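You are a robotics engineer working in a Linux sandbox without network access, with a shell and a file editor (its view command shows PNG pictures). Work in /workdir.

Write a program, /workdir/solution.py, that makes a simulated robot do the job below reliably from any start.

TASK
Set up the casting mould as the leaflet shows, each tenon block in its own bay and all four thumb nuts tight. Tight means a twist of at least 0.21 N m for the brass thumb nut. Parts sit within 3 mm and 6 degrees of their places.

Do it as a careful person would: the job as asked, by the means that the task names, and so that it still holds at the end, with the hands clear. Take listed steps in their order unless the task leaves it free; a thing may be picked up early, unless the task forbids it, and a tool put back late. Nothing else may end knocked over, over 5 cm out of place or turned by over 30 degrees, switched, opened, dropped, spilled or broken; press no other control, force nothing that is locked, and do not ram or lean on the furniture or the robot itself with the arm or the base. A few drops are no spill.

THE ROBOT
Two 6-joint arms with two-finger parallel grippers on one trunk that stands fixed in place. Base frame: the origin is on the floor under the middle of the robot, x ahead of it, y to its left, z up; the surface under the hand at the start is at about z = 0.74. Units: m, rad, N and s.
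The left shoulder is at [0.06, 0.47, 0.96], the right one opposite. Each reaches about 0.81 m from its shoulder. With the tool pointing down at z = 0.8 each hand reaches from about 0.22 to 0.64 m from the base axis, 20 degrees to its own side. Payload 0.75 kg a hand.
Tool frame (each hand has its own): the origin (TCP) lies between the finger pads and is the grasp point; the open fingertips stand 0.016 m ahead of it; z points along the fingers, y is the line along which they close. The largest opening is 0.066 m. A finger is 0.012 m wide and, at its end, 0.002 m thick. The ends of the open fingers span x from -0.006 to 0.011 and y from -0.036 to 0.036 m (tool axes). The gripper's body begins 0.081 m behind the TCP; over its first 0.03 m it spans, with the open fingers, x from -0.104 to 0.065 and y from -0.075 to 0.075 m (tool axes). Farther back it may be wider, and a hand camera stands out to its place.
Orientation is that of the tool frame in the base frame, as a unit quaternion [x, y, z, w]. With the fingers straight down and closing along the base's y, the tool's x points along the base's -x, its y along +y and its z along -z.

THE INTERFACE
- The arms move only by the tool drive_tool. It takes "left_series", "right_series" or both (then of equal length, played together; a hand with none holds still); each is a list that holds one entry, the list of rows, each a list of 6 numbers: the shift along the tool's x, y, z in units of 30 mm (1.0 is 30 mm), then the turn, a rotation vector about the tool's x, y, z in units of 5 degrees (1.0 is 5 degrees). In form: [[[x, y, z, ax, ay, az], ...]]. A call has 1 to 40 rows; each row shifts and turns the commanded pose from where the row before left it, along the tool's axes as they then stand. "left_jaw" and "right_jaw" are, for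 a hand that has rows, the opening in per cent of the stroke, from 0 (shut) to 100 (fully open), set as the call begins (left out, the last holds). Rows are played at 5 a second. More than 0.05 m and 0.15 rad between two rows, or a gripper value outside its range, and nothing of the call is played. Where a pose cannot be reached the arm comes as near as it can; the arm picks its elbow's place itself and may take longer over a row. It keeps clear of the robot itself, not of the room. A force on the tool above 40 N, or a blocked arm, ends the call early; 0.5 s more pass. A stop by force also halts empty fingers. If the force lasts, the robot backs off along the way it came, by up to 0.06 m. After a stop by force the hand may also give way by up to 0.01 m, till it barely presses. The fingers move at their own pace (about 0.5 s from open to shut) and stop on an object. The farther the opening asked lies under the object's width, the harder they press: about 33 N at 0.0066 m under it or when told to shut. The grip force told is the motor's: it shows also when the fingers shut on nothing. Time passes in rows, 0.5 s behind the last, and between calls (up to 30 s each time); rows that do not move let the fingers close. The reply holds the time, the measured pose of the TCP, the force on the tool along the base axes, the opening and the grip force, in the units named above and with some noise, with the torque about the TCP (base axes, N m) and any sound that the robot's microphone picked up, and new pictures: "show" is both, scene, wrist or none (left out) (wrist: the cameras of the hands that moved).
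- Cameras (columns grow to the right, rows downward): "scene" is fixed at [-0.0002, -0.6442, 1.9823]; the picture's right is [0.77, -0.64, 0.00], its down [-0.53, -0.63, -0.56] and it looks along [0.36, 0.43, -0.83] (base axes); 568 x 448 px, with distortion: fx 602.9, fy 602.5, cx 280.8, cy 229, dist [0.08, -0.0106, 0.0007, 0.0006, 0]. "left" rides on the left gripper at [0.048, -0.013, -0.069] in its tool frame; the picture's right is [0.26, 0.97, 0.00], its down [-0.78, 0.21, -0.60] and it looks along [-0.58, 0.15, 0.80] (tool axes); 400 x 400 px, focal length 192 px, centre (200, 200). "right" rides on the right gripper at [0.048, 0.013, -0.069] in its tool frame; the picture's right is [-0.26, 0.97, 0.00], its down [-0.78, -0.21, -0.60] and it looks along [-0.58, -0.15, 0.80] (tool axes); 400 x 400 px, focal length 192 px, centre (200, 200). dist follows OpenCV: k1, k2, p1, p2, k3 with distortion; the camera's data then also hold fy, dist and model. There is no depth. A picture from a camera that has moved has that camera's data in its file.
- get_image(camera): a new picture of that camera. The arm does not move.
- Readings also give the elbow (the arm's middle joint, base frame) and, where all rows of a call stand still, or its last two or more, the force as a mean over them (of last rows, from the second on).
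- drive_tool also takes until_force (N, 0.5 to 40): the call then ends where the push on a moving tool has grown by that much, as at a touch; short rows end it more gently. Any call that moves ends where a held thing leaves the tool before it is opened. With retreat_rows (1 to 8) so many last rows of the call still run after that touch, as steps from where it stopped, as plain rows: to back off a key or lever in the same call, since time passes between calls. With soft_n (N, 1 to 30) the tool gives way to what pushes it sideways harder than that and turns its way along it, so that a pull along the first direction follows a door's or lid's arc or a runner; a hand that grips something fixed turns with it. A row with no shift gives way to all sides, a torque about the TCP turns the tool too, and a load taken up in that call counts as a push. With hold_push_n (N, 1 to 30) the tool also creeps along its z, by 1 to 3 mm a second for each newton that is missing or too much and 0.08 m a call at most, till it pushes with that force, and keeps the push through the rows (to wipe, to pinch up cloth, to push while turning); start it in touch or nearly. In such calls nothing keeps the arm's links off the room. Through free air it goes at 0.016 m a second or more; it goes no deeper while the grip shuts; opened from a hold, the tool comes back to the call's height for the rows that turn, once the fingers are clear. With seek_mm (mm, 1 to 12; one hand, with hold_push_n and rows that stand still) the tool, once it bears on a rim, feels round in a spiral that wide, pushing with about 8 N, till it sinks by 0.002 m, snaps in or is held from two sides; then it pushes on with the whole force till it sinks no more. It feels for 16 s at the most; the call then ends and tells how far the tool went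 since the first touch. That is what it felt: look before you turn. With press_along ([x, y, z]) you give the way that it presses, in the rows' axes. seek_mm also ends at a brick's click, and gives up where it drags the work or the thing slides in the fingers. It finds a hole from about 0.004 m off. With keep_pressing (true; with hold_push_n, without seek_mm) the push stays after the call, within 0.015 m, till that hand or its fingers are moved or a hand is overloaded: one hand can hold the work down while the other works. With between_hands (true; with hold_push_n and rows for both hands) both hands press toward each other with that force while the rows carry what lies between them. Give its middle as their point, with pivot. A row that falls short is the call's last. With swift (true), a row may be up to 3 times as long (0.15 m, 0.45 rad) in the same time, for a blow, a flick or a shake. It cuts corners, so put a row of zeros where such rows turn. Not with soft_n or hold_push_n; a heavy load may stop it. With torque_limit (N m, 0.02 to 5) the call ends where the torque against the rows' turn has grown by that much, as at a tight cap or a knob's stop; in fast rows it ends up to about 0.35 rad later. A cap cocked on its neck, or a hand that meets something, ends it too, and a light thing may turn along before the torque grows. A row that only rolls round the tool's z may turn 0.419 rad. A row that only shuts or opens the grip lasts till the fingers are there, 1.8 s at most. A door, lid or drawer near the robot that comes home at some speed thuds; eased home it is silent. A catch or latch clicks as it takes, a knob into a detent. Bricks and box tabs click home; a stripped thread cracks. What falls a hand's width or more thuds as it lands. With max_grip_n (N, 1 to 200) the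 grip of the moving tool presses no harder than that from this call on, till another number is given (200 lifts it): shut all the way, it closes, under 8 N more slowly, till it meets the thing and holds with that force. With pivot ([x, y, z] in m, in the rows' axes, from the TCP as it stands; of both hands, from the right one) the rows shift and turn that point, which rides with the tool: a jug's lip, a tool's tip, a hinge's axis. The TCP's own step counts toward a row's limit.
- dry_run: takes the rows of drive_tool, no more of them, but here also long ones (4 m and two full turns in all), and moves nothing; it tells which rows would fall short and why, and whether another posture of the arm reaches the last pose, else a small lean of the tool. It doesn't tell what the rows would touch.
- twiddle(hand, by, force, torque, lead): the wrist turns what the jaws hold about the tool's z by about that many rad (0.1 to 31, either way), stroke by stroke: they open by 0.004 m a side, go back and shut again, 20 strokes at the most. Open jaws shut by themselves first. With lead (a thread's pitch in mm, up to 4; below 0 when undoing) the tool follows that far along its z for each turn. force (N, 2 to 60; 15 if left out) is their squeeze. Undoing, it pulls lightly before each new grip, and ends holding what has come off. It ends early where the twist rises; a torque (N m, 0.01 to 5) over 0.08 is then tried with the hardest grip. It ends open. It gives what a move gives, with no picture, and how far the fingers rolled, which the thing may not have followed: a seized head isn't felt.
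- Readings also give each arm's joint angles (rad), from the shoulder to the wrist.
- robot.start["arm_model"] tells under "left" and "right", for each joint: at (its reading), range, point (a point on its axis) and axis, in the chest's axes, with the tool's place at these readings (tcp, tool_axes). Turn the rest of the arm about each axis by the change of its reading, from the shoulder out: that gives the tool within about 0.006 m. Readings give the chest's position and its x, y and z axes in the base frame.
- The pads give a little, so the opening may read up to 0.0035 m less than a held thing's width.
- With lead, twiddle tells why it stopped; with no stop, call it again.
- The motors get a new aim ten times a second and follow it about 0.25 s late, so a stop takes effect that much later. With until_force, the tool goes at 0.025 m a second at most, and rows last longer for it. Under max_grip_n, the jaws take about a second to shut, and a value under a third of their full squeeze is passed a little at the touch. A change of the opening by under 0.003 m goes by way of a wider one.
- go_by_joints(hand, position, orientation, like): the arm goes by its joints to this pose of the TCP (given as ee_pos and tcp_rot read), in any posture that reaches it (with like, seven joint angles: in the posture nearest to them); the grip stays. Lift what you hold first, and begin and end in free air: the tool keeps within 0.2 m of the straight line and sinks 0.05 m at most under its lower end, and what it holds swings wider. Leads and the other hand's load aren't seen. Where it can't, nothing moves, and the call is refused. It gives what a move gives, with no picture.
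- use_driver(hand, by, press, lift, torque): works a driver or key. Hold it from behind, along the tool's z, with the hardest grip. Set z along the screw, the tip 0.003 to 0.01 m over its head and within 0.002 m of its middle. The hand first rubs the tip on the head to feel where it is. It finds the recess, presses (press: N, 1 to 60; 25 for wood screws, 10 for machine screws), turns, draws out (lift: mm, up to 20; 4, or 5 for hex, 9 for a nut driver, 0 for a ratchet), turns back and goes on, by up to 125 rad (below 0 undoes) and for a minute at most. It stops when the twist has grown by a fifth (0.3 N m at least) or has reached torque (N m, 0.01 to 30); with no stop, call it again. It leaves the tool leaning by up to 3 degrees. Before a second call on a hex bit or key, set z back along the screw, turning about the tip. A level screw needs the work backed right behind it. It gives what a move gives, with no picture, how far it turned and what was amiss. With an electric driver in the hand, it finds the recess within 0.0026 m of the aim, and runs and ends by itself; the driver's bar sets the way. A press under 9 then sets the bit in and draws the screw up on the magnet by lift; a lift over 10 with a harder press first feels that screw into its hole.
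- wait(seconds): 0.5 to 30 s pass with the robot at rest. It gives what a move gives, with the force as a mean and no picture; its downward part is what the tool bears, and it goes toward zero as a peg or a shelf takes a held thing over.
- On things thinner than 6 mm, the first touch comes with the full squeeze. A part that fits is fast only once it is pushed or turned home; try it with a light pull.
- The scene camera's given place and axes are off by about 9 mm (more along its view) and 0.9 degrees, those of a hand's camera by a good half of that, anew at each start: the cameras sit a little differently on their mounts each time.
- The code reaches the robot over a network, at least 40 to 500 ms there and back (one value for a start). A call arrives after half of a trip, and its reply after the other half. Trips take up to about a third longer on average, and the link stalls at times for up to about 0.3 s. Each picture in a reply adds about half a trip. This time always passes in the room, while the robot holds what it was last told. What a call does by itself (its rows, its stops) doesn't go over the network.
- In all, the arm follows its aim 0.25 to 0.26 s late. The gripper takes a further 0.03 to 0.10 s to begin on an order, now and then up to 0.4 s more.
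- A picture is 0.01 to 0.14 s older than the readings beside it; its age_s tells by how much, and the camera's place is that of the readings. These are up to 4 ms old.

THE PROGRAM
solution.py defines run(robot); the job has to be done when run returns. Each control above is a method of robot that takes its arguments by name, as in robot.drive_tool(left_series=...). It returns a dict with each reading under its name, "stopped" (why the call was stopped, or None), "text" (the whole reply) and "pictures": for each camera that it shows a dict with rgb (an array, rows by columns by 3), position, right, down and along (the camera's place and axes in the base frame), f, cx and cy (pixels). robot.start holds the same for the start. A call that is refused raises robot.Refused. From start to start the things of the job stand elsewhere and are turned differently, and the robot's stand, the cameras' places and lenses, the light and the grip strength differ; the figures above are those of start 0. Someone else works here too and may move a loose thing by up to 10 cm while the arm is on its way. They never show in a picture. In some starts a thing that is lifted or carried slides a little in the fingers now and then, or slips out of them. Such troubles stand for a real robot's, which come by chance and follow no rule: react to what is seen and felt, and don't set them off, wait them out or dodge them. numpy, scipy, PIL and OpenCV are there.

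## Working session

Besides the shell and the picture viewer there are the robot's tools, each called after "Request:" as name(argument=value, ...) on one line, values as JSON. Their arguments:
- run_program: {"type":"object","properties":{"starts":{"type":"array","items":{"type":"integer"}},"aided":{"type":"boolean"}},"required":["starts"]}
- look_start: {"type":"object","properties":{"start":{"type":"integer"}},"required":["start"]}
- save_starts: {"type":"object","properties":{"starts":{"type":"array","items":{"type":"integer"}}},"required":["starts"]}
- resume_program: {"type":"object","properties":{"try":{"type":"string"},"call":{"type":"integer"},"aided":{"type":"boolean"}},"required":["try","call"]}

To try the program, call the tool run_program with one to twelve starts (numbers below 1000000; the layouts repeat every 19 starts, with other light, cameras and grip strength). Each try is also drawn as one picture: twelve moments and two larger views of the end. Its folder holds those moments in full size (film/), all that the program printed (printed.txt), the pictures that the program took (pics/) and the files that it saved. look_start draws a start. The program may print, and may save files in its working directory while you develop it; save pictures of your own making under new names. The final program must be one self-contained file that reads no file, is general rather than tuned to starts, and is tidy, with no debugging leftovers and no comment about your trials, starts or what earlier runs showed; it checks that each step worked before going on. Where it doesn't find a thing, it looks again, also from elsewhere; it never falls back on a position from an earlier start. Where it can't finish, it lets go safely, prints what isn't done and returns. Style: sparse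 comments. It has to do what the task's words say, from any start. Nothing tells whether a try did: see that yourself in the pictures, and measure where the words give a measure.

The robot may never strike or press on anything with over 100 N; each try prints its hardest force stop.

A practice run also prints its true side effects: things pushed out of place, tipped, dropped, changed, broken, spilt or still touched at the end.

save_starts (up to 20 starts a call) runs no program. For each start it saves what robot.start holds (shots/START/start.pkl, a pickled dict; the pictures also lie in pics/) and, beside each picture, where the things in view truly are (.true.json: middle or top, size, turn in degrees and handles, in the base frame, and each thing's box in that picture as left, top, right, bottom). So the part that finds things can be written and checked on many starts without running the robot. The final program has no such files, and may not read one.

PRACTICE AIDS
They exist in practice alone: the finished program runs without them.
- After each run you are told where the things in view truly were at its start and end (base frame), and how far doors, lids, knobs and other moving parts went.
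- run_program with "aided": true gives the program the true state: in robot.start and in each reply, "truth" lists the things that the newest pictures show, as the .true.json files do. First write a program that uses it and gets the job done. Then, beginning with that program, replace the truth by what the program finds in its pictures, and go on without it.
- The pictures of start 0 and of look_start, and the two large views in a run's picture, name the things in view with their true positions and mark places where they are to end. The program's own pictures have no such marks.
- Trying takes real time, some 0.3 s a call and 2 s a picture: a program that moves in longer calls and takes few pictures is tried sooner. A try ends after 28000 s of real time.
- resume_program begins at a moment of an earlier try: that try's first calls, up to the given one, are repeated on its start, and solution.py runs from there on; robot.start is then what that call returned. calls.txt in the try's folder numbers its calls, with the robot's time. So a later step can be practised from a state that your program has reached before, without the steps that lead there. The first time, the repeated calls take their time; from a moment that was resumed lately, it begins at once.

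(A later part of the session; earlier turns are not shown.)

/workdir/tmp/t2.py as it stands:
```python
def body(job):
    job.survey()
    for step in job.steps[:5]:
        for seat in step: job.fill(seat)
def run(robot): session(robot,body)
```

```bash
cd /workdir && ls && wc -l src/*.py tmp/z_log.py tmp/t2.py && cat mk.sh && cat src/a_base.py src/b_shapes.py
```

```text
ba.py
dev.py
e1.py
e2.py
e3.py
e4.py
e5.py
geo.py
kin.py
kin2.py
lib0.py
mk.sh
mont.py
pics
runs
shots
solution.py
src
start0
tmp
   90 src/a_base.py
  145 src/b_shapes.py
  252 src/c_vision.py
  186 src/d_parts.py
  386 src/e_world.py
  263 src/f_arm.py
  321 src/g_plan.py
  263 src/h_job.py
   54 tmp/z_log.py
    5 tmp/t2.py
 1965 total
#!/bin/bash
cd /workdir; cat src/[a-y]_*.py "$@" > solution.py
"""Set up the casting mould: tenon blocks, end walls, bay walls, clamp bars, washers and thumb nuts."""
import itertools

import cv2
import numpy as np
from scipy.spatial import ConvexHull
from scipy.spatial.transform import Rotation

MM = 1e-3
DEG = np.pi / 180
UP = np.array([0.0, 0.0, 1.0])
norm = np.linalg.norm
RANDOM = np.random.default_rng(0)


# ---------------------------------------------------------------- poses

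def rot_x(a):
    c, s = np.cos(a), np.sin(a)
    return np.array([[1, 0, 0], [0, c, -s], [0, s, c]])


def rot_y(a):
    c, s = np.cos(a), np.sin(a)
    return np.array([[c, 0, s], [0, 1, 0], [-s, 0, c]])


def rot_z(a):
    c, s = np.cos(a), np.sin(a)
    return np.array([[c, -s, 0], [s, c, 0], [0, 0, 1]])


def rot(vector):
    return cv2.Rodrigues(np.array(vector, float))[0]


def rotvec(R):
    return Rotation.from_matrix(R).as_rotvec()


def pose(p=(0, 0, 0), R=None):
    T = np.eye(4)
    T[:3, 3] = p
    if R is not None:
        T[:3, :3] = R
    return T


def inv(T):
    return pose(-T[:3, :3].T @ T[:3, 3], T[:3, :3].T)


def apply(T, points):
    return np.asarray(points) @ T[:3, :3].T + T[:3, 3]


def nudged(T, d):
    """T shifted by d[:3] and turned about its own origin by d[3:], both along the outer axes."""
    return pose(T[:3, 3] + d[:3], rot(d[3:]) @ T[:3, :3])


def shifted(T, d):
    return pose(T[:3, 3] + d, T[:3, :3])


def gap(A, B):
    """The nudge that takes A to B."""
    return np.r_[B[:3, 3] - A[:3, 3], rotvec(B[:3, :3] @ A[:3, :3].T)]


def unit(v):
    return v / np.maximum(norm(v, axis=-1, keepdims=True), 1e-12)


def yaw_of(T):
    return np.arctan2(T[1, 0], T[0, 0])


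def tilt_of(T):
    return np.arccos(np.clip(T[2, 2], -1, 1))


def wrap(a, period=2 * np.pi):
    return (a + period / 2) % period - period / 2


def spread(shift, turn):
    """Covariance of a nudge from its standard deviations in mm and degrees."""
    return np.diag(np.r_[np.broadcast_to(shift, 3) * MM, np.broadcast_to(turn, 3) * DEG] ** 2)


# ---------------------------------------------------------------- solids

COLOURS = {
    'none': (100, 100, 100), 'table': (108, 80, 64), 'tray': (165, 135, 88), 'plate': (72, 74, 79),
    'white': (200, 198, 192), 'yellow': (200, 155, 35), 'alu': (148, 150, 152), 'red': (175, 62, 54),
    'green': (72, 115, 68), 'blue': (62, 88, 160), 'brass': (160, 120, 42), 'black': (28, 28, 28),
    'shank': (55, 50, 46), 'steel': (140, 135, 130), 'paper': (190, 186, 178)}
MATERIAL = {name: k for k, name in enumerate(COLOURS)}
LOG_COLOUR = np.log(np.array(list(COLOURS.values()), float) + 12)
CORNERS = np.array(list(itertools.product((-1, 1), repeat=3)))
BOX_EDGES = [(i, j) for i in range(8) for j in range(i) if (CORNERS[i] != CORNERS[j]).sum() == 1]


class Shape:
    """Boxes, upright cylinders and convex hulls in one frame, with the lines that show in a picture."""

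    def __init__(self):
        self.boxes, self.cylinders, self.hulls = [], [], []
        self.lines, self.rings = [], []
        self.low, self.high = np.full(3, np.inf), np.full(3, -np.inf)

    def grow(self, points):
        self.low, self.high = np.minimum(self.low, points.min(0)), np.maximum(self.high, points.max(0))

    def box(self, centre, size, material, weight=1.0, R=np.eye(3)):
        centre, half = np.array(centre) * MM, np.array(size) * MM / 2
        self.boxes.append((centre, R, half, MATERIAL[material]))
        corners = centre + (CORNERS * half) @ R.T
        self.grow(corners)
        if weight:
            self.lines += [(corners[i], corners[j], weight, 0) for i, j in BOX_EDGES]
        return self

    def span(self, x, y, z, material, weight=1.0):
        ends = np.array([x, y, z], float)
        return self.box(ends.mean(1), np.abs(ends[:, 1] - ends[:, 0]), material, weight)

    def cylinder(self, xy, z, diameter, material, weight=1.0, rims=(1, 1)):
        centre = np.array([*xy, (z[0] + z[1]) / 2]) * MM
        self.cylinders.append((centre, diameter * MM / 2, (z[1] - z[0]) * MM / 2, MATERIAL[material], weight))
        self.grow(centre + CORNERS * [diameter, diameter, z[1] - z[0]] * MM / 2)
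        for level, share in zip(z, rims):
            if weight * share:
                self.rings.append((np.array([*xy, level]) * MM, diameter * MM / 2, weight * share, 0))
        return self

    def hole(self, xy, levels, diameter, weight=1.0):
        self.rings += [(np.array([*xy, z]) * MM, diameter * MM / 2, weight, 1) for z in levels]
        return self

    def recess(self, xy, z, size, weight=1.0):
        corners = [np.array([xy[0] + a * size[0] / 2, xy[1] + b * size[1] / 2, z]) * MM
                   for a, b in ((-1, -1), (1, -1), (1, 1), (-1, 1))]
        self.lines += [(corners[k - 1], corners[k], weight, 1) for k in range(4)]
        return self

    def hull(self, points, material):
        points = np.array(points) * MM
        self.grow(points)
        self.hulls.append((np.unique(ConvexHull(points).equations.round(9), axis=0), MATERIAL[material]))
        return self


class Body:
    def __init__(self, shape, T=None):
        self.shape, self.T = shape, np.eye(4) if T is None else T


def cast(bodies, origin, rays):
    """First hit of each ray: its parameter, the material, the surface normal and the body's index."""
    count = len(rays)
    depth, material = np.full(count, np.inf), np.zeros(count, int)
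    normal, owner = np.zeros((count, 3)), np.full(count, -1)

    def slab(o, d, half):
        middle, width = -o[:, None] / d, half[:, None] / np.abs(d)
        return middle - width, (middle + width).min(0)

    def keep(near, far, normals, stuff, axes):
        hit = np.flatnonzero((near <= far) & (near > 1e-4) & (near < depth[some]))
        if len(hit):
            ray = some[hit]
            depth[ray], material[ray], owner[ray], normal[ray] = near[hit], stuff, index, normals(hit) @ axes.T

    with np.errstate(all='ignore'):
        for index, body in enumerate(bodies):
            R, shape = body.T[:3, :3], body.shape
            o, d = (origin - body.T[:3, 3]) @ R, R.T @ rays.T + 1e-12
            enter, far = slab(o - (shape.low + shape.high) / 2, d, (shape.high - shape.low) / 2 + 1e-5)
            some = np.flatnonzero((enter.max(0) <= far) & (far > 0))
            if not len(some):
                continue
            d = d[:, some]
            for centre, axes, half, stuff in shape.boxes:
                way = axes.T @ d
                enter, far = slab((o - centre) @ axes, way, half)
                keep(enter.max(0), far, lambda h: -np.sign(way[:, h].T) * np.eye(3)[enter[:, h].argmax(0)],
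                     stuff, R @ axes)
            for centre, radius, half, stuff, _ in shape.cylinders:
                e = o - centre
                a, b = d[0] ** 2 + d[1] ** 2, e[0] * d[0] + e[1] * d[1]
                root = np.sqrt(b * b - a * (e[0] ** 2 + e[1] ** 2 - radius ** 2))
                side, cap = (-b - root) / a, -e[2] / d[2] - half / np.abs(d[2])
                far = np.minimum((-b + root) / a, -e[2] / d[2] + half / np.abs(d[2]))
                keep(np.maximum(side, cap), far,
                     lambda h: np.where((side[h] > cap[h])[:, None],
                                        (e + d[:, h].T * side[h, None]) * [1, 1, 0] / radius,
                                        -np.sign(d[2, h])[:, None] * UP), stuff, R)
            for planes, stuff in shape.hulls:
                rate = planes[:, :3] @ d
                t = -(planes[:, :3] @ o + planes[:, 3])[:, None] / rate
                enter = np.where(rate < 0, t, -np.inf)
                keep(enter.max(0), np.where(rate > 0, t, np.inf).min(0),
                     lambda h: planes[enter[:, h].argmax(0), :3], stuff, R)
    return depth, material, normal, owner


def outside(excess):
    """Signed distance from a solid, given how far a point lies beyond its half sizes."""
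    return norm(excess.clip(0), axis=-1) + excess.max(-1).clip(max=0)


def clearance(points, bodies, most=0.03):
    """Least signed distance between the points and the bodies, up to `most`."""
    points = points.reshape(-1, 3)
    for body in bodies:
        shape = body.shape
        local = apply(inv(body.T), points)
        local = local[((local > shape.low - max(most, 0)) & (local < shape.high + max(most, 0))).all(1)]
        if len(local):
            for centre, axes, half, _ in shape.boxes:
                most = min(most, outside(np.abs((local - centre) @ axes) - half).min())
            for centre, radius, half, _, _ in shape.cylinders:
                e = local - centre
                most = min(most, outside(np.column_stack([np.hypot(e[:, 0], e[:, 1]) - radius,
                                                          np.abs(e[:, 2]) - half])).min())
    return most


def level_under(point, bodies):
    """Height of the first surface below a point."""
    return point[2] - cast(bodies, point, -UP[None])[0][0]
```

```bash
cd /workdir && cat src/c_vision.py src/d_parts.py
```

```text
# ---------------------------------------------------------------- fitting models to pictures

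EDGE_WORTH = 0.25


class View:
    """A picture and the camera's pose T (x right, y down, z along)."""

    def __init__(self, picture):
        self.rgb = picture['rgb'].astype(np.float32)
        self.smooth = cv2.GaussianBlur(self.rgb, (0, 0), 0.6)
        self.focus = np.array([picture['f'], picture.get('fy', picture['f'])])
        self.centre = np.array([picture['cx'], picture['cy']]) - 0.5
        self.dist = np.array(picture.get('dist', np.zeros(5)), float)
        axes = np.column_stack([picture['right'], picture['down'], picture['along']])
        self.T = pose(picture['position'], Rotation.from_matrix(axes).as_matrix())
        self.size = np.array(self.rgb.shape[1::-1])
        self.hand, self.hues = [], {}

    def project(self, points):
        local = (np.asarray(points) - self.T[:3, 3]) @ self.T[:3, :3]
        xy = local[..., :2] / np.maximum(local[..., 2:], 1e-4)
        if self.dist.any():
            k1, k2, p1, p2, k3 = self.dist
            xy = xy.clip(-1.2, 1.2)
            x, y = xy[..., 0], xy[..., 1]
            r = x * x + y * y
            scale = 1 + r * (k1 + r * (k2 + r * k3))
            xy = np.stack([x * scale + 2 * p1 * x * y + p2 * (r + 2 * x * x),
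                           y * scale + p1 * (r + 2 * y * y) + 2 * p2 * x * y], -1)
        return xy * self.focus + self.centre

    def rays(self, pixels):
        xy = (np.reshape(pixels, (-1, 2)) - self.centre) / self.focus
        if self.dist.any():
            xy = cv2.undistortPoints(xy[:, None], np.eye(3), self.dist)[:, 0]
        return np.column_stack([xy, np.ones(len(xy))]) @ self.T[:3, :3].T

    def on_level(self, pixels, z):
        rays = self.rays(pixels)
        return self.T[:3, 3] + rays * (z - self.T[2, 3]) / rays[:, 2:]

    def inside(self, pixels, border=3):
        return ((pixels > border) & (pixels < self.size - 1 - border)).all(-1)

    def colours(self, pixels):
        flat = pixels.reshape(len(pixels), -1, 2).astype(np.float32)
        found = cv2.remap(self.smooth, flat[..., 0], flat[..., 1], cv2.INTER_LINEAR, borderMode=cv2.BORDER_REPLICATE)
        return found.reshape(*pixels.shape[:-1], 3)


def outline(body, view, pitch):
    """Points on a body's lines, about `pitch` pixels apart: rows of point, tangent, weight, is-a-recess."""
    shape = body.shape
    eye = apply(inv(body.T), view.T[:3, 3])
    lines, rows = list(shape.lines), [np.zeros((0, 8))]
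    for centre, radius, half, _, weight in shape.cylinders:
        to_eye = (eye - centre)[:2]
        if weight and norm(to_eye) > radius:
            for side in (-1, 1):
                a = np.arctan2(to_eye[1], to_eye[0]) + side * np.arccos(radius / norm(to_eye))
                point = centre + radius * np.array([np.cos(a), np.sin(a), 0])
                lines.append((point - half * UP, point + half * UP, weight, 0))
    if lines:
        a, b, weight, dark = (np.array(column) for column in zip(*lines))
        way = unit(b - a)
        first, last = ((a - eye) * way).sum(1), ((b - eye) * way).sum(1)
        foot = a - first[:, None] * way
        distance = np.maximum(norm(foot - eye, axis=1), 1e-6)
        first, last = np.arctan2(first, distance) + 1.5 / view.focus[0], np.arctan2(last, distance) - 1.5 / view.focus[0]
        count = np.ceil((last - first) * view.focus[0] / pitch - 0.3).clip(0).astype(int)
        k = np.repeat(np.arange(len(a)), count)
        share = (np.arange(len(k)) - (np.cumsum(count) - count)[k] + 0.5) / count[k]
        points = foot[k] + way[k] * (distance[k] * np.tan(first[k] + share * (last - first)[k]))[:, None]
        rows.append(np.column_stack([points, way[k], weight[k], dark[k]]))
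    for centre, radius, weight, dark in shape.rings:
        count = int(np.clip(2 * np.pi * radius * view.focus[0] / norm(centre - eye) / pitch * 1.3, 8, 80))
        a = np.arange(count) * 2 * np.pi / count
        c, s, one = np.cos(a), np.sin(a), np.ones(count)
        rows.append(np.column_stack([centre + radius * np.column_stack([c, s, 0 * c]), -s, c, 0 * c,
                                     weight * one, dark * one]))
    rows = np.vstack(rows)
    rows[:, :3], rows[:, 3:6] = apply(body.T, rows[:, :3]), rows[:, 3:6] @ body.T[:3, :3].T
    return rows


def contrast_space(log_step):
    """A step of log colour with hue weighted above brightness."""
    mean = log_step.mean(-1, keepdims=True)
    return 0.6 * mean + 2.0 * (log_step - mean)


class Edges:
    """Visible model edge points of some bodies, and the picture's edges found across each of them."""

    def __init__(self, view, bodies, scene, pitch=5.0):
        parts = [outline(body, view, pitch) for body in bodies]
        rows = np.vstack(parts)
        index = np.repeat(np.arange(len(parts)), [len(p) for p in parts])
        eye = view.T[:3, 3]
        pixel = view.project(rows[:, :3])
        along = view.project(rows[:, :3] + 1e-4 * rows[:, 3:6]) - pixel
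        depth = (rows[:, :3] - eye) @ view.T[:3, 2]
        seen = view.inside(pixel) & (depth > 0.015) & (norm(along, axis=1) > 1.5e-5 * view.focus[0] / np.abs(depth))
        rows, index, pixel, along, depth = rows[seen], index[seen], pixel[seen], unit(along[seen]), depth[seen]
        across = along @ [[0, 1], [-1, 0]]
        count = len(rows)
        offsets = np.array([-0.05, 0.05, -1.7, 1.7])[:, None, None]
        probes = view.rays(pixel + offsets * across) if count else np.zeros((0, 3))
        hit, stuff, normal, _ = cast(scene, eye, probes)
        hit, stuff, normal = hit.reshape(4, count), stuff.reshape(4, count), normal.reshape(4, count, 3)
        with np.errstate(invalid='ignore'):
            step = np.abs(hit[0] - hit[1]) > 2 * MM
        real = (stuff[0] != stuff[1]) | ((normal[0] * normal[1]).sum(1) < 0.8) | step | (rows[:, 7] > 0)
        seen = real & (hit[:2].min(0) > depth * 0.992 - 0.3 * MM)
        black = MATERIAL['black']
        own = (stuff[:2] == black).any(0) & (np.abs(hit[:2].min(0) - depth) < 2 * MM)
        seen &= own | ~(stuff[2:] == black).any(0)
        shade = LOG_COLOUR[stuff[2:]] + np.log(0.62 + 0.38 * normal[2:, :, 2:].clip(-0.5, 1))
        expect = contrast_space(shade[1] - shade[0])
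        recess = rows[:, 7] > 0
        inward = view.project(rows[:, :3] + 1e-4 * np.cross(UP, rows[:, 3:6])) - pixel
        expect[recess] = -0.12 * np.sign((inward * across).sum(1))[recess, None]
        expect[(stuff[2:] == 0).any(0)] = 0
        crowded = (stuff[:2] != stuff[2:]).any(0) | ((normal[:2] * normal[2:]).sum(2) < 0.5).any(0) & (stuff[:2] > 0).all(0)
        self.view = view
        self.point, self.index, self.pixel = rows[seen, :3], index[seen], pixel[seen]
        self.along, self.across, self.expect = along[seen], across[seen], expect[seen]
        self.weight = (rows[:, 6] * np.where(crowded, 0.35, 1.0))[seen]
        steps = np.eye(3)[:, None] * 1e-5
        self.slope = ((view.project(self.point + steps) - self.pixel) * self.across).sum(2).T / 1e-5

    def jacobian(self, centre):
        """Pixels that each point moves across its edge for a nudge about `centre`."""
        return np.hstack([self.slope, np.cross(self.point - centre, self.slope)])

    def search(self, reach, keep=6):
        s = np.arange(-reach - 2.5, reach + 2.6, 0.5)
        if not len(self.pixel):
            self.offset = self.score = np.zeros((0, keep))
            return self
        line = self.pixel[:, None] + s[:, None] * self.across[:, None]
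        profile = sum(self.view.colours(line + t * self.along[:, None]) for t in (-1.2, 0, 1.2)) / 3
        change = norm(profile[:, 2:] - profile[:, :-2], axis=2)
        before, here, after = change[:, 2:-4], change[:, 3:-3], change[:, 4:-2]
        step = contrast_space(np.log(profile[:, 8:] + 12) - np.log(profile[:, :-8] + 12))
        size, wanted = norm(step, axis=2), norm(self.expect, axis=1)[:, None]
        cosine = (unit(step) * unit(self.expect)[:, None]).sum(2)
        trust = (wanted / 0.35).clip(0, 1)
        match = trust * ((cosine + 0.3) / 1.3).clip(0, 1) ** 2 + (1 - trust) * (0.5 + 0.4 * cosine * (wanted > 0.05))
        strong = size ** 2 / (size ** 2 + (0.06 + 0.3 * wanted) ** 2)
        peak = (here >= before) & (here > after) & (here > 2.0) & self.view.inside(line[:, 4:-4], 1)
        score = peak * match * strong
        offset = s[4:-4] + 0.25 * (before - after) / np.minimum(before - 2 * here + after, -1e-6)
        best = np.argsort(-score, axis=1)[:, :keep]
        self.score = np.take_along_axis(score, best, 1)
        self.offset = np.where(self.score > 0, np.take_along_axis(offset, best, 1), 0)
        return self


def solve_edges(J, offset, score, weight, mean, cov, widely, starts=3):
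    """The step that lays the model's edges on the picture's: step, information, mean support."""
    root = np.linalg.cholesky(cov)
    K = J @ root
    centre = np.linalg.solve(root, mean)
    size = np.sqrt(np.average((K ** 2).sum(1), weights=weight))

    def support(x, sigma):
        return score * np.exp(-0.5 * ((offset - (K @ x)[:, None]) / sigma) ** 2)

    guesses, blur = [np.zeros(len(mean))], min(size, 1.6)
    if size > 2.0 and widely:
        blur = max(1.5, size / 7)
        cells = np.arange(-48, 48.1, 0.75)
        table = (score[..., None] * np.exp(-0.5 * ((offset[..., None] - cells) / blur) ** 2)).max(1) * weight[:, None]
        some = np.arange(len(K))[::max(1, len(K) // 400)]
        swarm = centre + 1.2 * RANDOM.standard_normal((2500, len(mean)))
        for jitter in (0.35, 0.15, 0):
            cell = ((swarm @ K[some].T + 48) / 0.75 + 0.5).astype(int).clip(0, len(cells) - 1)
            merit = table[some, cell].sum(1) / weight[some].sum() - 0.003 * ((swarm - centre) ** 2).sum(1)
            best = swarm[np.argsort(-merit)[:40]]
            swarm = np.vstack([best, np.repeat(best, 25, 0) + jitter * RANDOM.standard_normal((1000, len(mean)))])
        for x in best:
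            if len(guesses) <= starts and all(np.std(K @ (x - g)) > 1.5 for g in guesses):
                guesses.append(x)
    results = []
    for x in guesses:
        for sigma in np.r_[np.geomspace(max(blur, 0.7), 0.55, 7), 0.55, 0.55]:
            share = support(x, sigma)
            share /= share.sum(1, keepdims=True) + 0.12
            w = weight * EDGE_WORTH / sigma ** 2
            info = (K.T * (w * share.sum(1))) @ K
            x = np.linalg.solve(info + np.eye(len(x)), K.T @ (w * (share * offset).sum(1)) + centre)
        fit = support(x, 0.8).max(1)
        results.append((np.average(fit, weights=weight) - 0.003 * ((x - centre) ** 2).sum(), x, info, fit))
    _, x, info, fit = max(results, key=lambda r: r[0])
    back = np.linalg.inv(root)
    return root @ x, back.T @ info @ back, fit


def search_reach(J, cov):
    return float(np.clip(np.ceil(2.5 * np.sqrt(np.percentile(((J @ cov) * J).sum(1), 80))), 3, 45))


def locate_camera(view, landmarks, scene, cov):
    """Refine view.T against the landmarks. Gives the information and the support that the picture lends."""
    start = view.T.copy()
    held = [inv(start) @ body.T for body in view.hand]
    info, fit, now = np.zeros((6, 6)), 0.0, cov
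    for attempt in range(5):
        edges = Edges(view, landmarks, scene + view.hand)
        if len(edges.point) < 25:
            return np.zeros((6, 6)), 0.0
        J = -edges.jacobian(view.T[:3, 3])
        edges.search(search_reach(J, now))
        if attempt == 0:
            step, info, fit = solve_edges(J, edges.offset, edges.score, edges.weight, np.zeros(6), cov, True)
        else:
            step, info, fit = solve_edges(J, edges.offset, edges.score, edges.weight, gap(view.T, start), cov, False)
        view.T = nudged(view.T, step)
        for body, grip in zip(view.hand, held):
            body.T = view.T @ grip
        moved = np.std(J @ step)
        now = cov * min(1.0, (1.2 + 0.2 * moved) ** 2 / np.mean(((J @ cov) * J).sum(1)))
        if moved < 0.35:
            break
    return info, float(np.average(fit, weights=edges.weight))


def locate_body(body, views, scene, cov):
    """Refine body.T against its edges in the views. Gives its covariance and the support."""
    start, now = body.T.copy(), cov
    for attempt in range(5):
        found = [Edges(view, [body], scene + view.hand, 3.0) for view in views]
        J = np.vstack([edges.jacobian(body.T[:3, 3]) for edges in found])
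        if len(J) < 8:
            body.T = start
            return cov, 0.0
        reach = min(search_reach(J, now), 24)
        found = [edges.search(reach) for edges in found]
        offset, score, weight = (np.concatenate([getattr(edges, name) for edges in found])
                                 for name in ('offset', 'score', 'weight'))
        step, info, fit = solve_edges(J, offset, score, weight, gap(body.T, start), cov, attempt == 0)
        body.T = nudged(body.T, step)
        moved = np.std(J @ step)
        now = cov * min(1.0, (1.2 + 0.2 * moved) ** 2 / np.mean(((J @ cov) * J).sum(1)))
        if moved < 0.3:
            break
    return np.linalg.inv(np.linalg.inv(cov) + info), float(np.average(fit, weights=weight))


# ---------------------------------------------------------------- the mould and its parts
# The working frame has its origin on the tray under the middle of the base plate, with the plate's axes.

TABLE_Z, TRAY_HEIGHT = -12 * MM, 0.752
PLATE_TOP, RECESS_FLOOR, WALL_TOP, STUD_TOP = 22, 18, 64, 100
STUDS = [(x, y) for x in (96, -96) for y in (42, -42)]
SLOTS = (69, 23, -23, -69)
RACK_Y, BAY_RACK, END_RACK, BAR_RACK = 255, (-98, -53, -8, 37), (86, 133), (-149, -205)
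LEAFLET_LEAN = rot_y(30 * DEG)


def furniture():
    plate = Shape().span((-112, 112), (-108, 108), (0, PLATE_TOP), 'plate')
    for y in (-83, 83):
        plate.recess((0, y), PLATE_TOP, (167.2, 17.2))
    for x in (-46, 0, 46):
        plate.recess((x, 47), PLATE_TOP, (34, 47))
    studs = [Shape().cylinder(xy, (PLATE_TOP, PLATE_TOP + 4), 15.5, 'steel', 0.4)
             .cylinder(xy, (PLATE_TOP, 76), 7.4, 'shank', 1, (0, 1))
             .cylinder(xy, (76, STUD_TOP - 0.5), 7.4, 'steel', 1, (0, 1)) for xy in STUDS]
    tray = Shape().span((-125, 165.3), (-380, 380), (-12, 0), 'tray')
    tray.span((156.7, 165.3), (-380, 380), (0, 20.2), 'tray')
    clips, rails = Shape(), Shape()
    for x, thickness in [(x, 10) for x in BAY_RACK] + [(x, 16) for x in END_RACK]:
        for side, along in itertools.product((-1, 1), (-55, 55)):
            clips.box((x + side * (thickness / 2 + 3.5), RACK_Y + along, 5), (5, 16, 10), 'tray', 0)
    for x in (-45, 75):
        rails.span((x - 6, x + 6), (-222, -132), (0, 10), 'tray', 0)
    leaflet = Shape().box(LEAFLET_LEAN @ [1, 0, 149], (2, 421, 298), 'paper', 1, LEAFLET_LEAN)
    leaflet.box(LEAFLET_LEAN @ [22, 0, 160], (40, 410, 240), 'paper', 0, LEAFLET_LEAN)
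    leaflet.span((5, 190), (-210, 210), (-5, -1), 'paper', 0)
    table = Shape().span((-420, 400), (-740, 600), (-60, -12), 'table', 0)
    return [Body(shape) for shape in [table, tray, plate, leaflet, clips, rails] + studs]


FURNITURE = furniture()
TABLE, TRAY, PLATE, LEAFLET, CLIPS, RAILS, *STUD_BODIES = FURNITURE
LEAFLET.T = pose((0.2, 0, -7 * MM))
LANDMARKS = [TRAY, PLATE] + STUD_BODIES


class Kind:
    """A sort of part. Its x is the long side and its z points up in the mould; sizes are in mm.

    `turns` leave it looking the same, `rests` are the other ways in which it can lie, and a round part has a
    `profile` of radius and height, from the top down."""

    def __init__(self, name, count, hue, size, shape, turns, rests, profile=None):
        self.name, self.count, self.hue, self.shape, self.is_round = name, count, hue, shape, profile is not None
        self.half = np.array(size) * MM / 2
        self.quarter = np.sort(self.half)[1:].prod()
        self.turns, self.rests = [pose(R=R) for R in turns], [np.eye(3)] + rests
        if self.is_round:
            profile = np.array(profile) * MM
            self.skin, self.normals, self.areas = self.round_skin(profile)
            self.rim = np.array([(r * np.cos(a), r * np.sin(a), z) for a in np.arange(0, 360, 15) * DEG for r, z in profile])
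        else:
            self.skin, self.normals, self.areas = self.box_skin()
            self.rim = self.half * np.vstack([np.linspace(CORNERS[i], CORNERS[j], 3 + 20 * (i ^ j == 4))
                                              for i, j in BOX_EDGES])

    def box_skin(self):
        counts = np.round(self.half / (3 * MM)).astype(int).clip(3, 14)
        ticks = [(np.arange(n) + 0.5) / n * 2 - 1 for n in counts]
        rows = []
        for axis, side in itertools.product(range(3), (-1, 1)):
            grid = list(itertools.product(*[[side] if k == axis else ticks[k] for k in range(3)]))
            area = 4 * self.half.prod() / self.half[axis] / len(grid)
            rows += [(self.half * g, side * np.eye(3)[axis], area) for g in grid]
        return [np.array(column) for column in zip(*rows)]

    @staticmethod
    def round_skin(profile):
        line, rows = np.vstack([(0, profile[0, 1]), profile, (0, profile[-1, 1])]), []
        for start, step in zip(line, np.diff(line, axis=0)):
            for share, a in itertools.product((0.3, 0.8) if step[0] > 0 else (0.22, 0.72), np.arange(16) * np.pi / 8):
                (r, z), out, (dr, dz) = start + share * step, np.array([np.cos(a), np.sin(a), 0]), unit(step)
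                rows.append((r * out + z * UP, dr * UP - dz * out, np.pi * r * norm(step) / 16))
        return [np.array(column) for column in zip(*rows)]

    def upright(self, T):
        """The equivalent pose whose z points most nearly up."""
        return max((T @ turn for turn in self.turns), key=lambda U: U[2, 2] + 1e-6 * np.trace(U[:3, :3].T @ T[:3, :3]))

    def nearest(self, T, to):
        """The equivalent pose that is turned least from another."""
        T = max((T @ turn for turn in self.turns), key=lambda U: (U[:3, :3] * to[:3, :3]).sum(0)[2 * self.is_round:].sum())
        if self.is_round:
            between = T[:3, :3].T @ to[:3, :3]
            T = T @ pose(R=rot_z(np.arctan2(between[1, 0] - between[0, 1], between[0, 0] + between[1, 1])))
        return T

    def depth(self, R):
        """How far the part reaches below its middle."""
        return -(R[..., 2, :] @ self.rim.T).min(-1)


def kinds():
    flips, side = [np.eye(3), rot_x(np.pi), rot_y(np.pi), rot_z(np.pi)], rot_x(np.pi / 2)
    blocks = [Kind(f'{colour} tenon block', 1, colour, (45, 32, 32), Shape().box((0, 0, 0), (45, 32, 32), colour),
                   flips, [rot_y(np.pi / 2)]) for colour in ('red', 'green', 'blue')]
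    end = Shape().span((-83, 83), (-8, 1.6), (-23, 23), 'yellow')
    cuts = [83] + [x + side * 5.5 for x in SLOTS for side in (1, -1)] + [-83]
    for ends in zip(cuts[::2], cuts[1::2]):
        end.span(ends, (1.6, 8), (-23, 23), 'yellow')
    bar = Shape().box((0, 0, 0), (220, 24, 12), 'alu').hole((96, 0), (-6, 6), 8.8).hole((-96, 0), (-6, 6), 8.8)
    washer = Shape().cylinder((0, 0), (-4.5, 4.5), 22, 'red').hole((0, 0), (-4.5, 4.5), 9)
    nut = Shape().cylinder((0, 0), (-2, 8), 30, 'brass').cylinder((0, 0), (-8, -2), 15, 'brass').hole((0, 0), (-8, 8), 8.5)
    return blocks + [
        Kind('end wall', 2, 'gold', (166, 16, 46), end, flips[::2], [side, side.T]),
        Kind('bay wall', 4, 'pale', (161, 10, 42), Shape().box((0, 0, 0), (161, 10, 42), 'white'), flips, [side]),
        Kind('clamp bar', 2, 'pale', (220, 24, 12), bar, flips, [side]),
        Kind('washer', 4, 'red', (22, 22, 9), washer, flips[:2], [side], [(11, 4.5), (11, -4.5)]),
        Kind('thumb nut', 4, 'gold', (30, 30, 16), nut, flips[:1], [side, flips[1], rot_x(39 * DEG)],
             [(15, 8), (15, -2), (7.5, -8)])]


KINDS = kinds()
*BLOCKS, END_WALL, BAY_WALL, BAR, WASHER, NUT = KINDS


class Part(Body):
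    def __init__(self, kind, T):
        super().__init__(kind.shape, T)
        self.kind, self.views, self.fit, self.racked, self.seat = kind, [], 0.0, False, None


def placed(x, y, z, yaw=0):
    return pose(np.array([x, y, z]) * MM, rot_z(yaw * DEG))


class Seat:
    """A part's place in the mould. `entry` is how far above it the part first meets its hole, slot or stud."""

    def __init__(self, kind, T, entry):
        self.kind, self.T, self.entry, self.part = kind, T, entry * MM, None

    def __str__(self):
        return '{} at ({:.0f}, {:.0f}) mm on the plate'.format(self.kind.name, *self.T[:2, 3] / MM)


def leaflet_steps():
    sunk = PLATE_TOP - RECESS_FLOOR
    return [
        [Seat(kind, placed(x, 47, RECESS_FLOOR + 16, 90), sunk) for kind, x in zip(BLOCKS[::-1], (46, 0, -46))],
        [Seat(END_WALL, placed(0, y, RECESS_FLOOR + 23, yaw), sunk) for y, yaw in ((-83, 0), (83, 180))],
        [Seat(BAY_WALL, placed(x, 0, PLATE_TOP + 21, 90), WALL_TOP - PLATE_TOP) for x in SLOTS],
        [Seat(BAR, placed(0, y, WALL_TOP + 6), STUD_TOP - WALL_TOP) for y in (42, -42)],
        [Seat(WASHER, placed(x, y, WALL_TOP + 16.5), STUD_TOP - WALL_TOP - 12) for x, y in STUDS],
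        [Seat(NUT, placed(x, y, WALL_TOP + 29), STUD_TOP - WALL_TOP - 21) for x, y in STUDS]]


RACKED = ([(BAY_WALL, placed(x, RACK_Y, 21, 90)) for x in BAY_RACK]
          + [(END_WALL, placed(x, RACK_Y, 23, 90)) for x in END_RACK]
          + [(BAR, placed(15, y, 16)) for y in BAR_RACK])


def finger_sections(opening):
    """Cross-sections of the finger on the +y side, from its tip back: z, half width, inner y, outer y (mm)."""
    return np.array([(16, 4.8, 0, 2), (-26, 16, 2, 21), (-48, 28, 4, 26), (-81, 22, 6, 26)]) + [0, 0, opening / 2, opening / 2]


def hand_points(opening):
    """Points all over the hand, in the tool frame, for an opening in mm."""
    sections, points = finger_sections(opening), []
    for z in np.r_[16:-10:-2.5, -10:-82:-6]:
        half, inner, outer = (np.interp(-z, -sections[:, 0], column) for column in sections.T[1:])
        across = np.linspace(-half, half, 5)
        ring = [(x, y) for x in across for y in (inner, outer)] + [(x, (inner + outer) / 2) for x in (-half, half)]
        points += [(2.5 + x, side * y, z) for x, y in ring for side in (-1, 1)]
    for x, y, z, pitch in (((-20, 25), (-76, 76), (-111, -81), 11), ((25, 66), (-24, 24), (-91, -69), 7),
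                           ((-106, -55), (-30, 30), (-150, -97), 17), ((-55, 36), (-36, 36), (-240, -111), 24)):
        ticks = [np.linspace(*ends, int((ends[1] - ends[0]) / pitch) + 2) for ends in (x, y, z)]
        points += [p for p in itertools.product(*ticks) if p[0] in x or p[1] in y or p[2] in z]
    return np.array(points) * MM


def fingers(opening):
    """The fingers as they hide things from the hand's camera."""
    shape, sections = Shape(), finger_sections(opening)
    for side, k in itertools.product((-1, 1), range(3)):
        shape.hull([(2.5 + x, side * y, z) for z, half, inner, outer in sections[k:k + 2]
                    for x in (-half, half) for y in (inner - 0.3, outer)], 'black')
    return shape
```

```bash
cd /workdir && cat src/f_arm.py
```

```text
# ---------------------------------------------------------------- the arms

UPPER_ARM, FOREARM, TOOL_LENGTH = np.array([0.06, 0, 0.3]), 0.3, 0.1997
FLANGE = np.array([[0, 0, 1.0], [0, 1, 0], [-1, 0, 0]])
LOWER = np.array([-2.0, -1.6, 0.4, -2.9, 0.22, -2.9])
UPPER = np.array([2.0, 1.21, 2.73, 2.9, 2.1, 2.9])
DOWN = np.diag([-1.0, 1, -1])
PARKED = np.array([0, -0.5, 2.0, 0, 1.55, 0])


class Trouble(Exception):
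    """A step went wrong in a way that another attempt may put right."""


def chain(q):
    """Points on the joint axes, the axes and the tool's pose, all in the shoulder's frame."""
    waist = rot_z(q[0])
    elbow = waist @ rot_y(q[1]) @ UPPER_ARM
    forearm = waist @ rot_y(q[1] + q[2] - np.pi / 2)
    wrist = elbow + FOREARM * forearm[:, 0]
    hand = forearm @ rot_x(q[3]) @ rot_y(q[4])
    R = hand @ rot_x(q[5]) @ FLANGE
    points = np.array([0 * elbow, 0 * elbow, elbow, wrist, wrist, wrist])
    axes = np.array([UP, waist[:, 1], waist[:, 1], forearm[:, 0], hand[:, 1], hand[:, 0]])
    return points, axes, pose(wrist + TOOL_LENGTH * R[:, 2], R)


def forward(q):
    return chain(q)[2]


def joints_for(T):
    """Joint angles for tool poses in the shoulder's frame. Beyond reach the elbow is straight."""
    wrist = T[..., :3, 3] - TOOL_LENGTH * T[..., :3, 2]
    x, y, z = np.moveaxis(wrist, -1, 0)
    a, b, d, bend = norm(UPPER_ARM), FOREARM, norm(wrist, axis=-1), np.arctan2(UPPER_ARM[0], UPPER_ARM[2])
    waist = np.arctan2(y, x)
    shoulder = np.arctan2(np.hypot(x, y), z) - np.arccos(np.clip((a * a + d * d - b * b) / (2 * a * d), -1, 1)) - bend
    elbow = np.pi - np.arccos(np.clip((a * a + b * b - d * d) / (2 * a * b), -1, 1)) + bend
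    c, s, cp, sp = np.cos(waist), np.sin(waist), np.sin(shoulder + elbow), -np.cos(shoulder + elbow)
    forearm = np.stack([np.stack(row, -1) for row in ((c * cp, s * cp, -sp), (-s, c, 0 * c), (c * sp, s * sp, cp))], -2)
    W = forearm @ T[..., :3, :3] @ FLANGE.T
    return np.stack([waist, shoulder, elbow, np.arctan2(W[..., 1, 0], -W[..., 2, 0]), np.arccos(W[..., 0, 0].clip(-1, 1)),
                     np.arctan2(W[..., 0, 1], W[..., 0, 2])], -1)


def strain(q):
    """A cost that grows as joints near their limits, and is infinite beyond them."""
    room = np.minimum(q - LOWER, UPPER - q)
    cost = ((1 - room / [0.3, 0.12, 0.4, 0.8, 0.5, 0.8]).clip(0) ** 2 * [1, 1, 2, 1, 1, 1]).sum(-1)
    return np.where(room.min(-1) > 0, cost + 0.03 * (q[..., 3] ** 2 + q[..., 5] ** 2), np.inf)


def lag(q, way):
    """How far the soft joints come to rest from their aim, given the way each last moved."""
    reach = np.hypot(*chain(q)[0][3, :2])
    return np.array([0, 0.036 * reach, 0.009, 0, 0, 0]) - way * np.array([0.004, 0.027 * reach, 0.008, 0.004, 0.004, 0.004])


def ramp(start, end, step=0.045):
    """Joint angles, row by row, that ease from one posture to another."""
    samples = [forward(start + share * (end - start)) for share in np.linspace(0, 1, 7)]
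    steps = np.array([gap(a, b) for a, b in zip(samples, samples[1:])])
    count = 6 * max(norm(steps[:, :3], axis=1).max() / step, norm(steps[:, 3:], axis=1).max() / (3 * step))
    count = int(np.ceil(count))
    shares = np.cumsum(np.r_[0.5, np.ones(count - 1), 0.5]) / count if count > 1 else [1.0]
    return [start + share * (end - start) for share in shares]


class Arm:
    """One arm. It learns from its camera how far its true pose lies from its readings."""

    PRIOR = np.r_[[1.7 * DEG] * 6, 20 * MM, 20 * MM, 5 * MM, [0.7 * DEG] * 3, [4 * MM] * 3, [0.4 * DEG] * 3]

    def __init__(self, robot, name):
        self.robot, self.name = robot, name
        self.signs = np.array([-1, 1, 1, -1, 1, -1]) if name == 'left' else np.ones(6)
        start = robot.start
        self.shoulder = pose(self.told(start)[:3, 3] - forward(self.angles(start))[:3, 3])
        self.mount = inv(self.told(start)) @ View(start['pictures'][name]).T
        self.origin, self.drift = self.shoulder, np.eye(4)
        self.errors, self.cov, self.fixes = np.zeros(18), np.diag(self.PRIOR ** 2), []
        self.held = self.grip = self.first_grip = self.grip_cov = self.width = None
        self.read(start)
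        self.lose_aim()

    def lose_aim(self):
        self.aim, self.wanted, self.way, self.trim, self.adrift = self.q, self.q, np.zeros(6), np.zeros(6), True

    def told(self, reply):
        return pose(reply[f'{self.name}_ee_pos'], Rotation.from_quat(reply[f'{self.name}_tcp_rot']).as_matrix())

    def angles(self, reply):
        return np.array(reply[f'{self.name}_joint angles'])[[0, 1, 3, 4, 5, 6]] * self.signs

    def read(self, reply):
        self.q = self.refined(self.angles(reply), self.told(reply), 8e-4)
        self.opening = reply[f'{self.name}_grip_width'] / MM
        self.reply = reply

    def refined(self, q, told, doubt):
        """Joint angles that agree better with the told pose of the tool, which is read more finely."""
        points, axes, T = chain(q)
        weight = 1 / np.repeat([1e-4, 7e-4], 3)
        J = np.hstack([np.cross(axes, T[:3, 3] - points), axes]).T * weight[:, None]
        return q + np.linalg.solve(J.T @ J + np.eye(6) / doubt ** 2, J.T @ (gap(self.shoulder @ T, told) * weight))

    @property
    def base(self):
        return nudged(self.origin, self.errors[6:12])

    def tool(self, q=None):
        return self.drift @ self.base @ forward((self.q if q is None else q) + self.errors[:6])

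    def solve(self, T):
        return joints_for(inv(self.drift @ self.base) @ T) - self.errors[:6]

    def camera(self, q):
        """The camera's expected pose and how it depends on the errors."""
        base = self.base
        points, axes, T = chain(q + self.errors[:6])
        tool = base @ T
        camera = tool @ nudged(self.mount, self.errors[12:])
        axes, eye = axes @ base[:3, :3].T, camera[:3, 3]
        J = np.zeros((6, 18))
        J[:, :6] = np.hstack([np.cross(axes, eye - apply(base, points)), axes]).T
        J[:, 6:12] = np.eye(6)
        J[:3, 9:12] = np.cross(np.eye(3), eye - base[:3, 3]).T
        J[:3, 12:15] = J[3:, 15:] = tool[:3, :3]
        return camera, J

    def learn(self):
        for _ in range(3):
            info, pull = np.diag(self.PRIOR ** -2), -self.errors / self.PRIOR ** 2
            for q, seen, weight in self.fixes:
                camera, J = self.camera(q)
                miss = gap(camera, seen)
                doubt = np.linalg.inv(np.eye(6) + weight @ J @ self.cov @ J.T) @ weight
                weight = weight / (1 + (miss @ doubt @ miss / 25) ** 2)
                info, pull = info + J.T @ weight @ J, pull + J.T @ weight @ miss
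            self.errors = self.errors + np.linalg.solve(info, pull)
            self.cov = np.linalg.inv(info)

    def place_view(self, view, scene):
        """Put a view of this hand where the readings and the landmarks say. Gives information and support."""
        view.T, J = self.camera(view.q)
        tool = self.base @ forward(view.q + self.errors[:6])
        view.hand = [Body(fingers(view.opening), tool)]
        if self.held:
            view.hand.append(Body(self.held.shape, tool @ self.grip))
        expected = view.T
        info, fit = locate_camera(view, LANDMARKS, scene, 2 * J @ self.cov @ J.T + spread(0.5, 0.1))
        if fit < 0.3:
            for body in view.hand:
                body.T = expected @ inv(view.T) @ body.T
            view.T, info = expected, 0 * info
        return info, fit

    def add_fix(self, view, info):
        if info.any():
            weight = np.linalg.inv(np.eye(6) + info @ spread(0.3, 0.05)) @ info
            self.fixes = self.fixes[:10] + self.fixes[10:][-40:] + [(view.q, view.T.copy(), weight)]
            self.learn()

    def calibrate(self, views):
        """Find the errors from scratch, beginning with the view that fits best. Gives how many views agree."""
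        ranked = sorted(views, key=lambda view: -self.place_view(view, FURNITURE)[1])
        for first in range(3):
            self.errors, self.cov, self.fixes = np.zeros(18), np.diag(self.PRIOR ** 2), []
            for view in ranked[first:] + ranked[:first]:
                self.add_fix(view, self.place_view(view, FURNITURE)[0])
            if len(self.fixes) > 0.7 * len(views):
                break
        self.fixes = []
        found = [(view, self.place_view(view, FURNITURE)[0]) for view in views]
        self.cov = np.diag(self.PRIOR ** 2)
        for view, info in found:
            self.add_fix(view, info)
        return len(self.fixes)

    def rows(self, path):
        """Rows for drive_tool, each with the posture that it aims at."""
        rows, last = [], self.aim
        for q in path:
            step = gap(forward(last), forward(q))
            parts = int(max(norm(step[:3]) / 0.047, norm(step[3:]) / 0.14)) + 1
            for aim in np.linspace(last, q, parts + 1)[1:]:
                T, last = inv(forward(last)) @ forward(aim), aim
                rows.append((np.r_[T[:3, 3] / 0.03, rotvec(T[:3, :3]) / (5 * DEG)].tolist(), aim))
        return rows

    def drive(self, path, jaw=None, **options):
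        """Aim at the postures of a path one after another. `jaw` is the opening in mm."""
        rows = self.rows(path)
        if jaw is not None:
            options[f'{self.name}_jaw'] = float(np.clip(jaw / 0.66, 0, 100))
        for begin in range(0, len(rows), 40):
            series, aims = zip(*rows[begin:begin + 40])
            self.read(self.robot.drive_tool(**{f'{self.name}_series': [list(series)]}, **options))
            self.aim = aims[-1]
            if self.reply['stopped']:
                self.lose_aim()
                raise Trouble(f'the {self.name} arm stopped: {self.reply["stopped"]}')

    def follow(self, path, jaw=None, **options):
        """Pass through postures, aiming beyond them by the joints' lag."""
        aims = []
        for q in path:
            self.way, self.wanted = (self.way + (q - self.wanted) / 0.002).clip(-1, 1), q
            aims.append(q - lag(q, self.way) + self.trim)
        self.drive(aims, jaw, **options)

    def glide(self, T, step, jaw=None):
        """Go straight to a pose, in rows of `step` at the most."""
        start = self.tool(self.wanted)
        way = gap(start, T)
        count = int(max(norm(way[:3]), 0.1 * norm(way[3:])) / step) + 1
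        self.follow([self.solve(nudged(start, way * (k + 1) / count)) for k in range(count)], jaw)

    def set_jaw(self, jaw, rows=2):
        self.drive([self.aim] * rows, jaw)

    def miss(self, T, points):
        """How far points of the tool frame lie from where a pose wants them; height counts for less."""
        return norm((apply(self.tool(), points) - apply(T, points)) * [1, 1, 0.4], axis=1).max()

    def land(self, T, points, tolerance, tries=6, jaw=None):
        """Come down to a pose again and again, every joint always from the same side, until it is met."""
        target = self.solve(T)
        lead = self.solve(shifted(T, 0.012 * UP)) - target
        lead = np.where(np.abs(lead) > 0.007, lead, 0.007 * np.where(np.abs(lead) > 0.002, np.sign(lead), 1))
        for _ in range(tries):
            self.follow([target + share * lead for share in (1, 1, 0.7, 0.4, 0.15, 0)], jaw)
            if self.miss(T, points) < tolerance:
                return True
            self.trim = (self.trim + 0.8 * (target - self.q)).clip(-0.04, 0.04)
        return False

    def press(self, depth, step=2.5 * MM):
        """Aim lower by `depth`; where something is in the way, the soft arm bears on it lightly."""
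        self.glide(shifted(self.tool(self.wanted), -depth * UP), step)

    def relax(self, jaw=None):
        """Take the aim back to the height that the hand has, so that it stops bearing down."""
        T = self.tool(self.wanted)
        self.wanted = self.solve(shifted(T, max(self.tool()[2, 3] - T[2, 3], 0) * UP))
        self.follow([self.wanted], jaw)

    def anchor(self, q):
        """Go to a posture by an absolute order, so that the commanded pose is known again."""
        T, like = self.shoulder @ forward(q), np.insert(q * self.signs, 2, 0)
        self.read(self.robot.go_by_joints(hand=self.name, position=T[:3, 3].tolist(), like=like.tolist(),
                                          orientation=Rotation.from_matrix(T[:3, :3]).as_quat().tolist()))
        self.lose_aim()
        if not self.reply['stopped']:
            self.aim, self.adrift = q, False

    def picture(self):
        view = Sight(self.robot.get_image(camera=self.name)['pictures'][self.name])
        view.q = self.q = self.refined(self.q, view.T @ inv(self.mount), 3e-3)
        view.opening = self.opening
        return view
```

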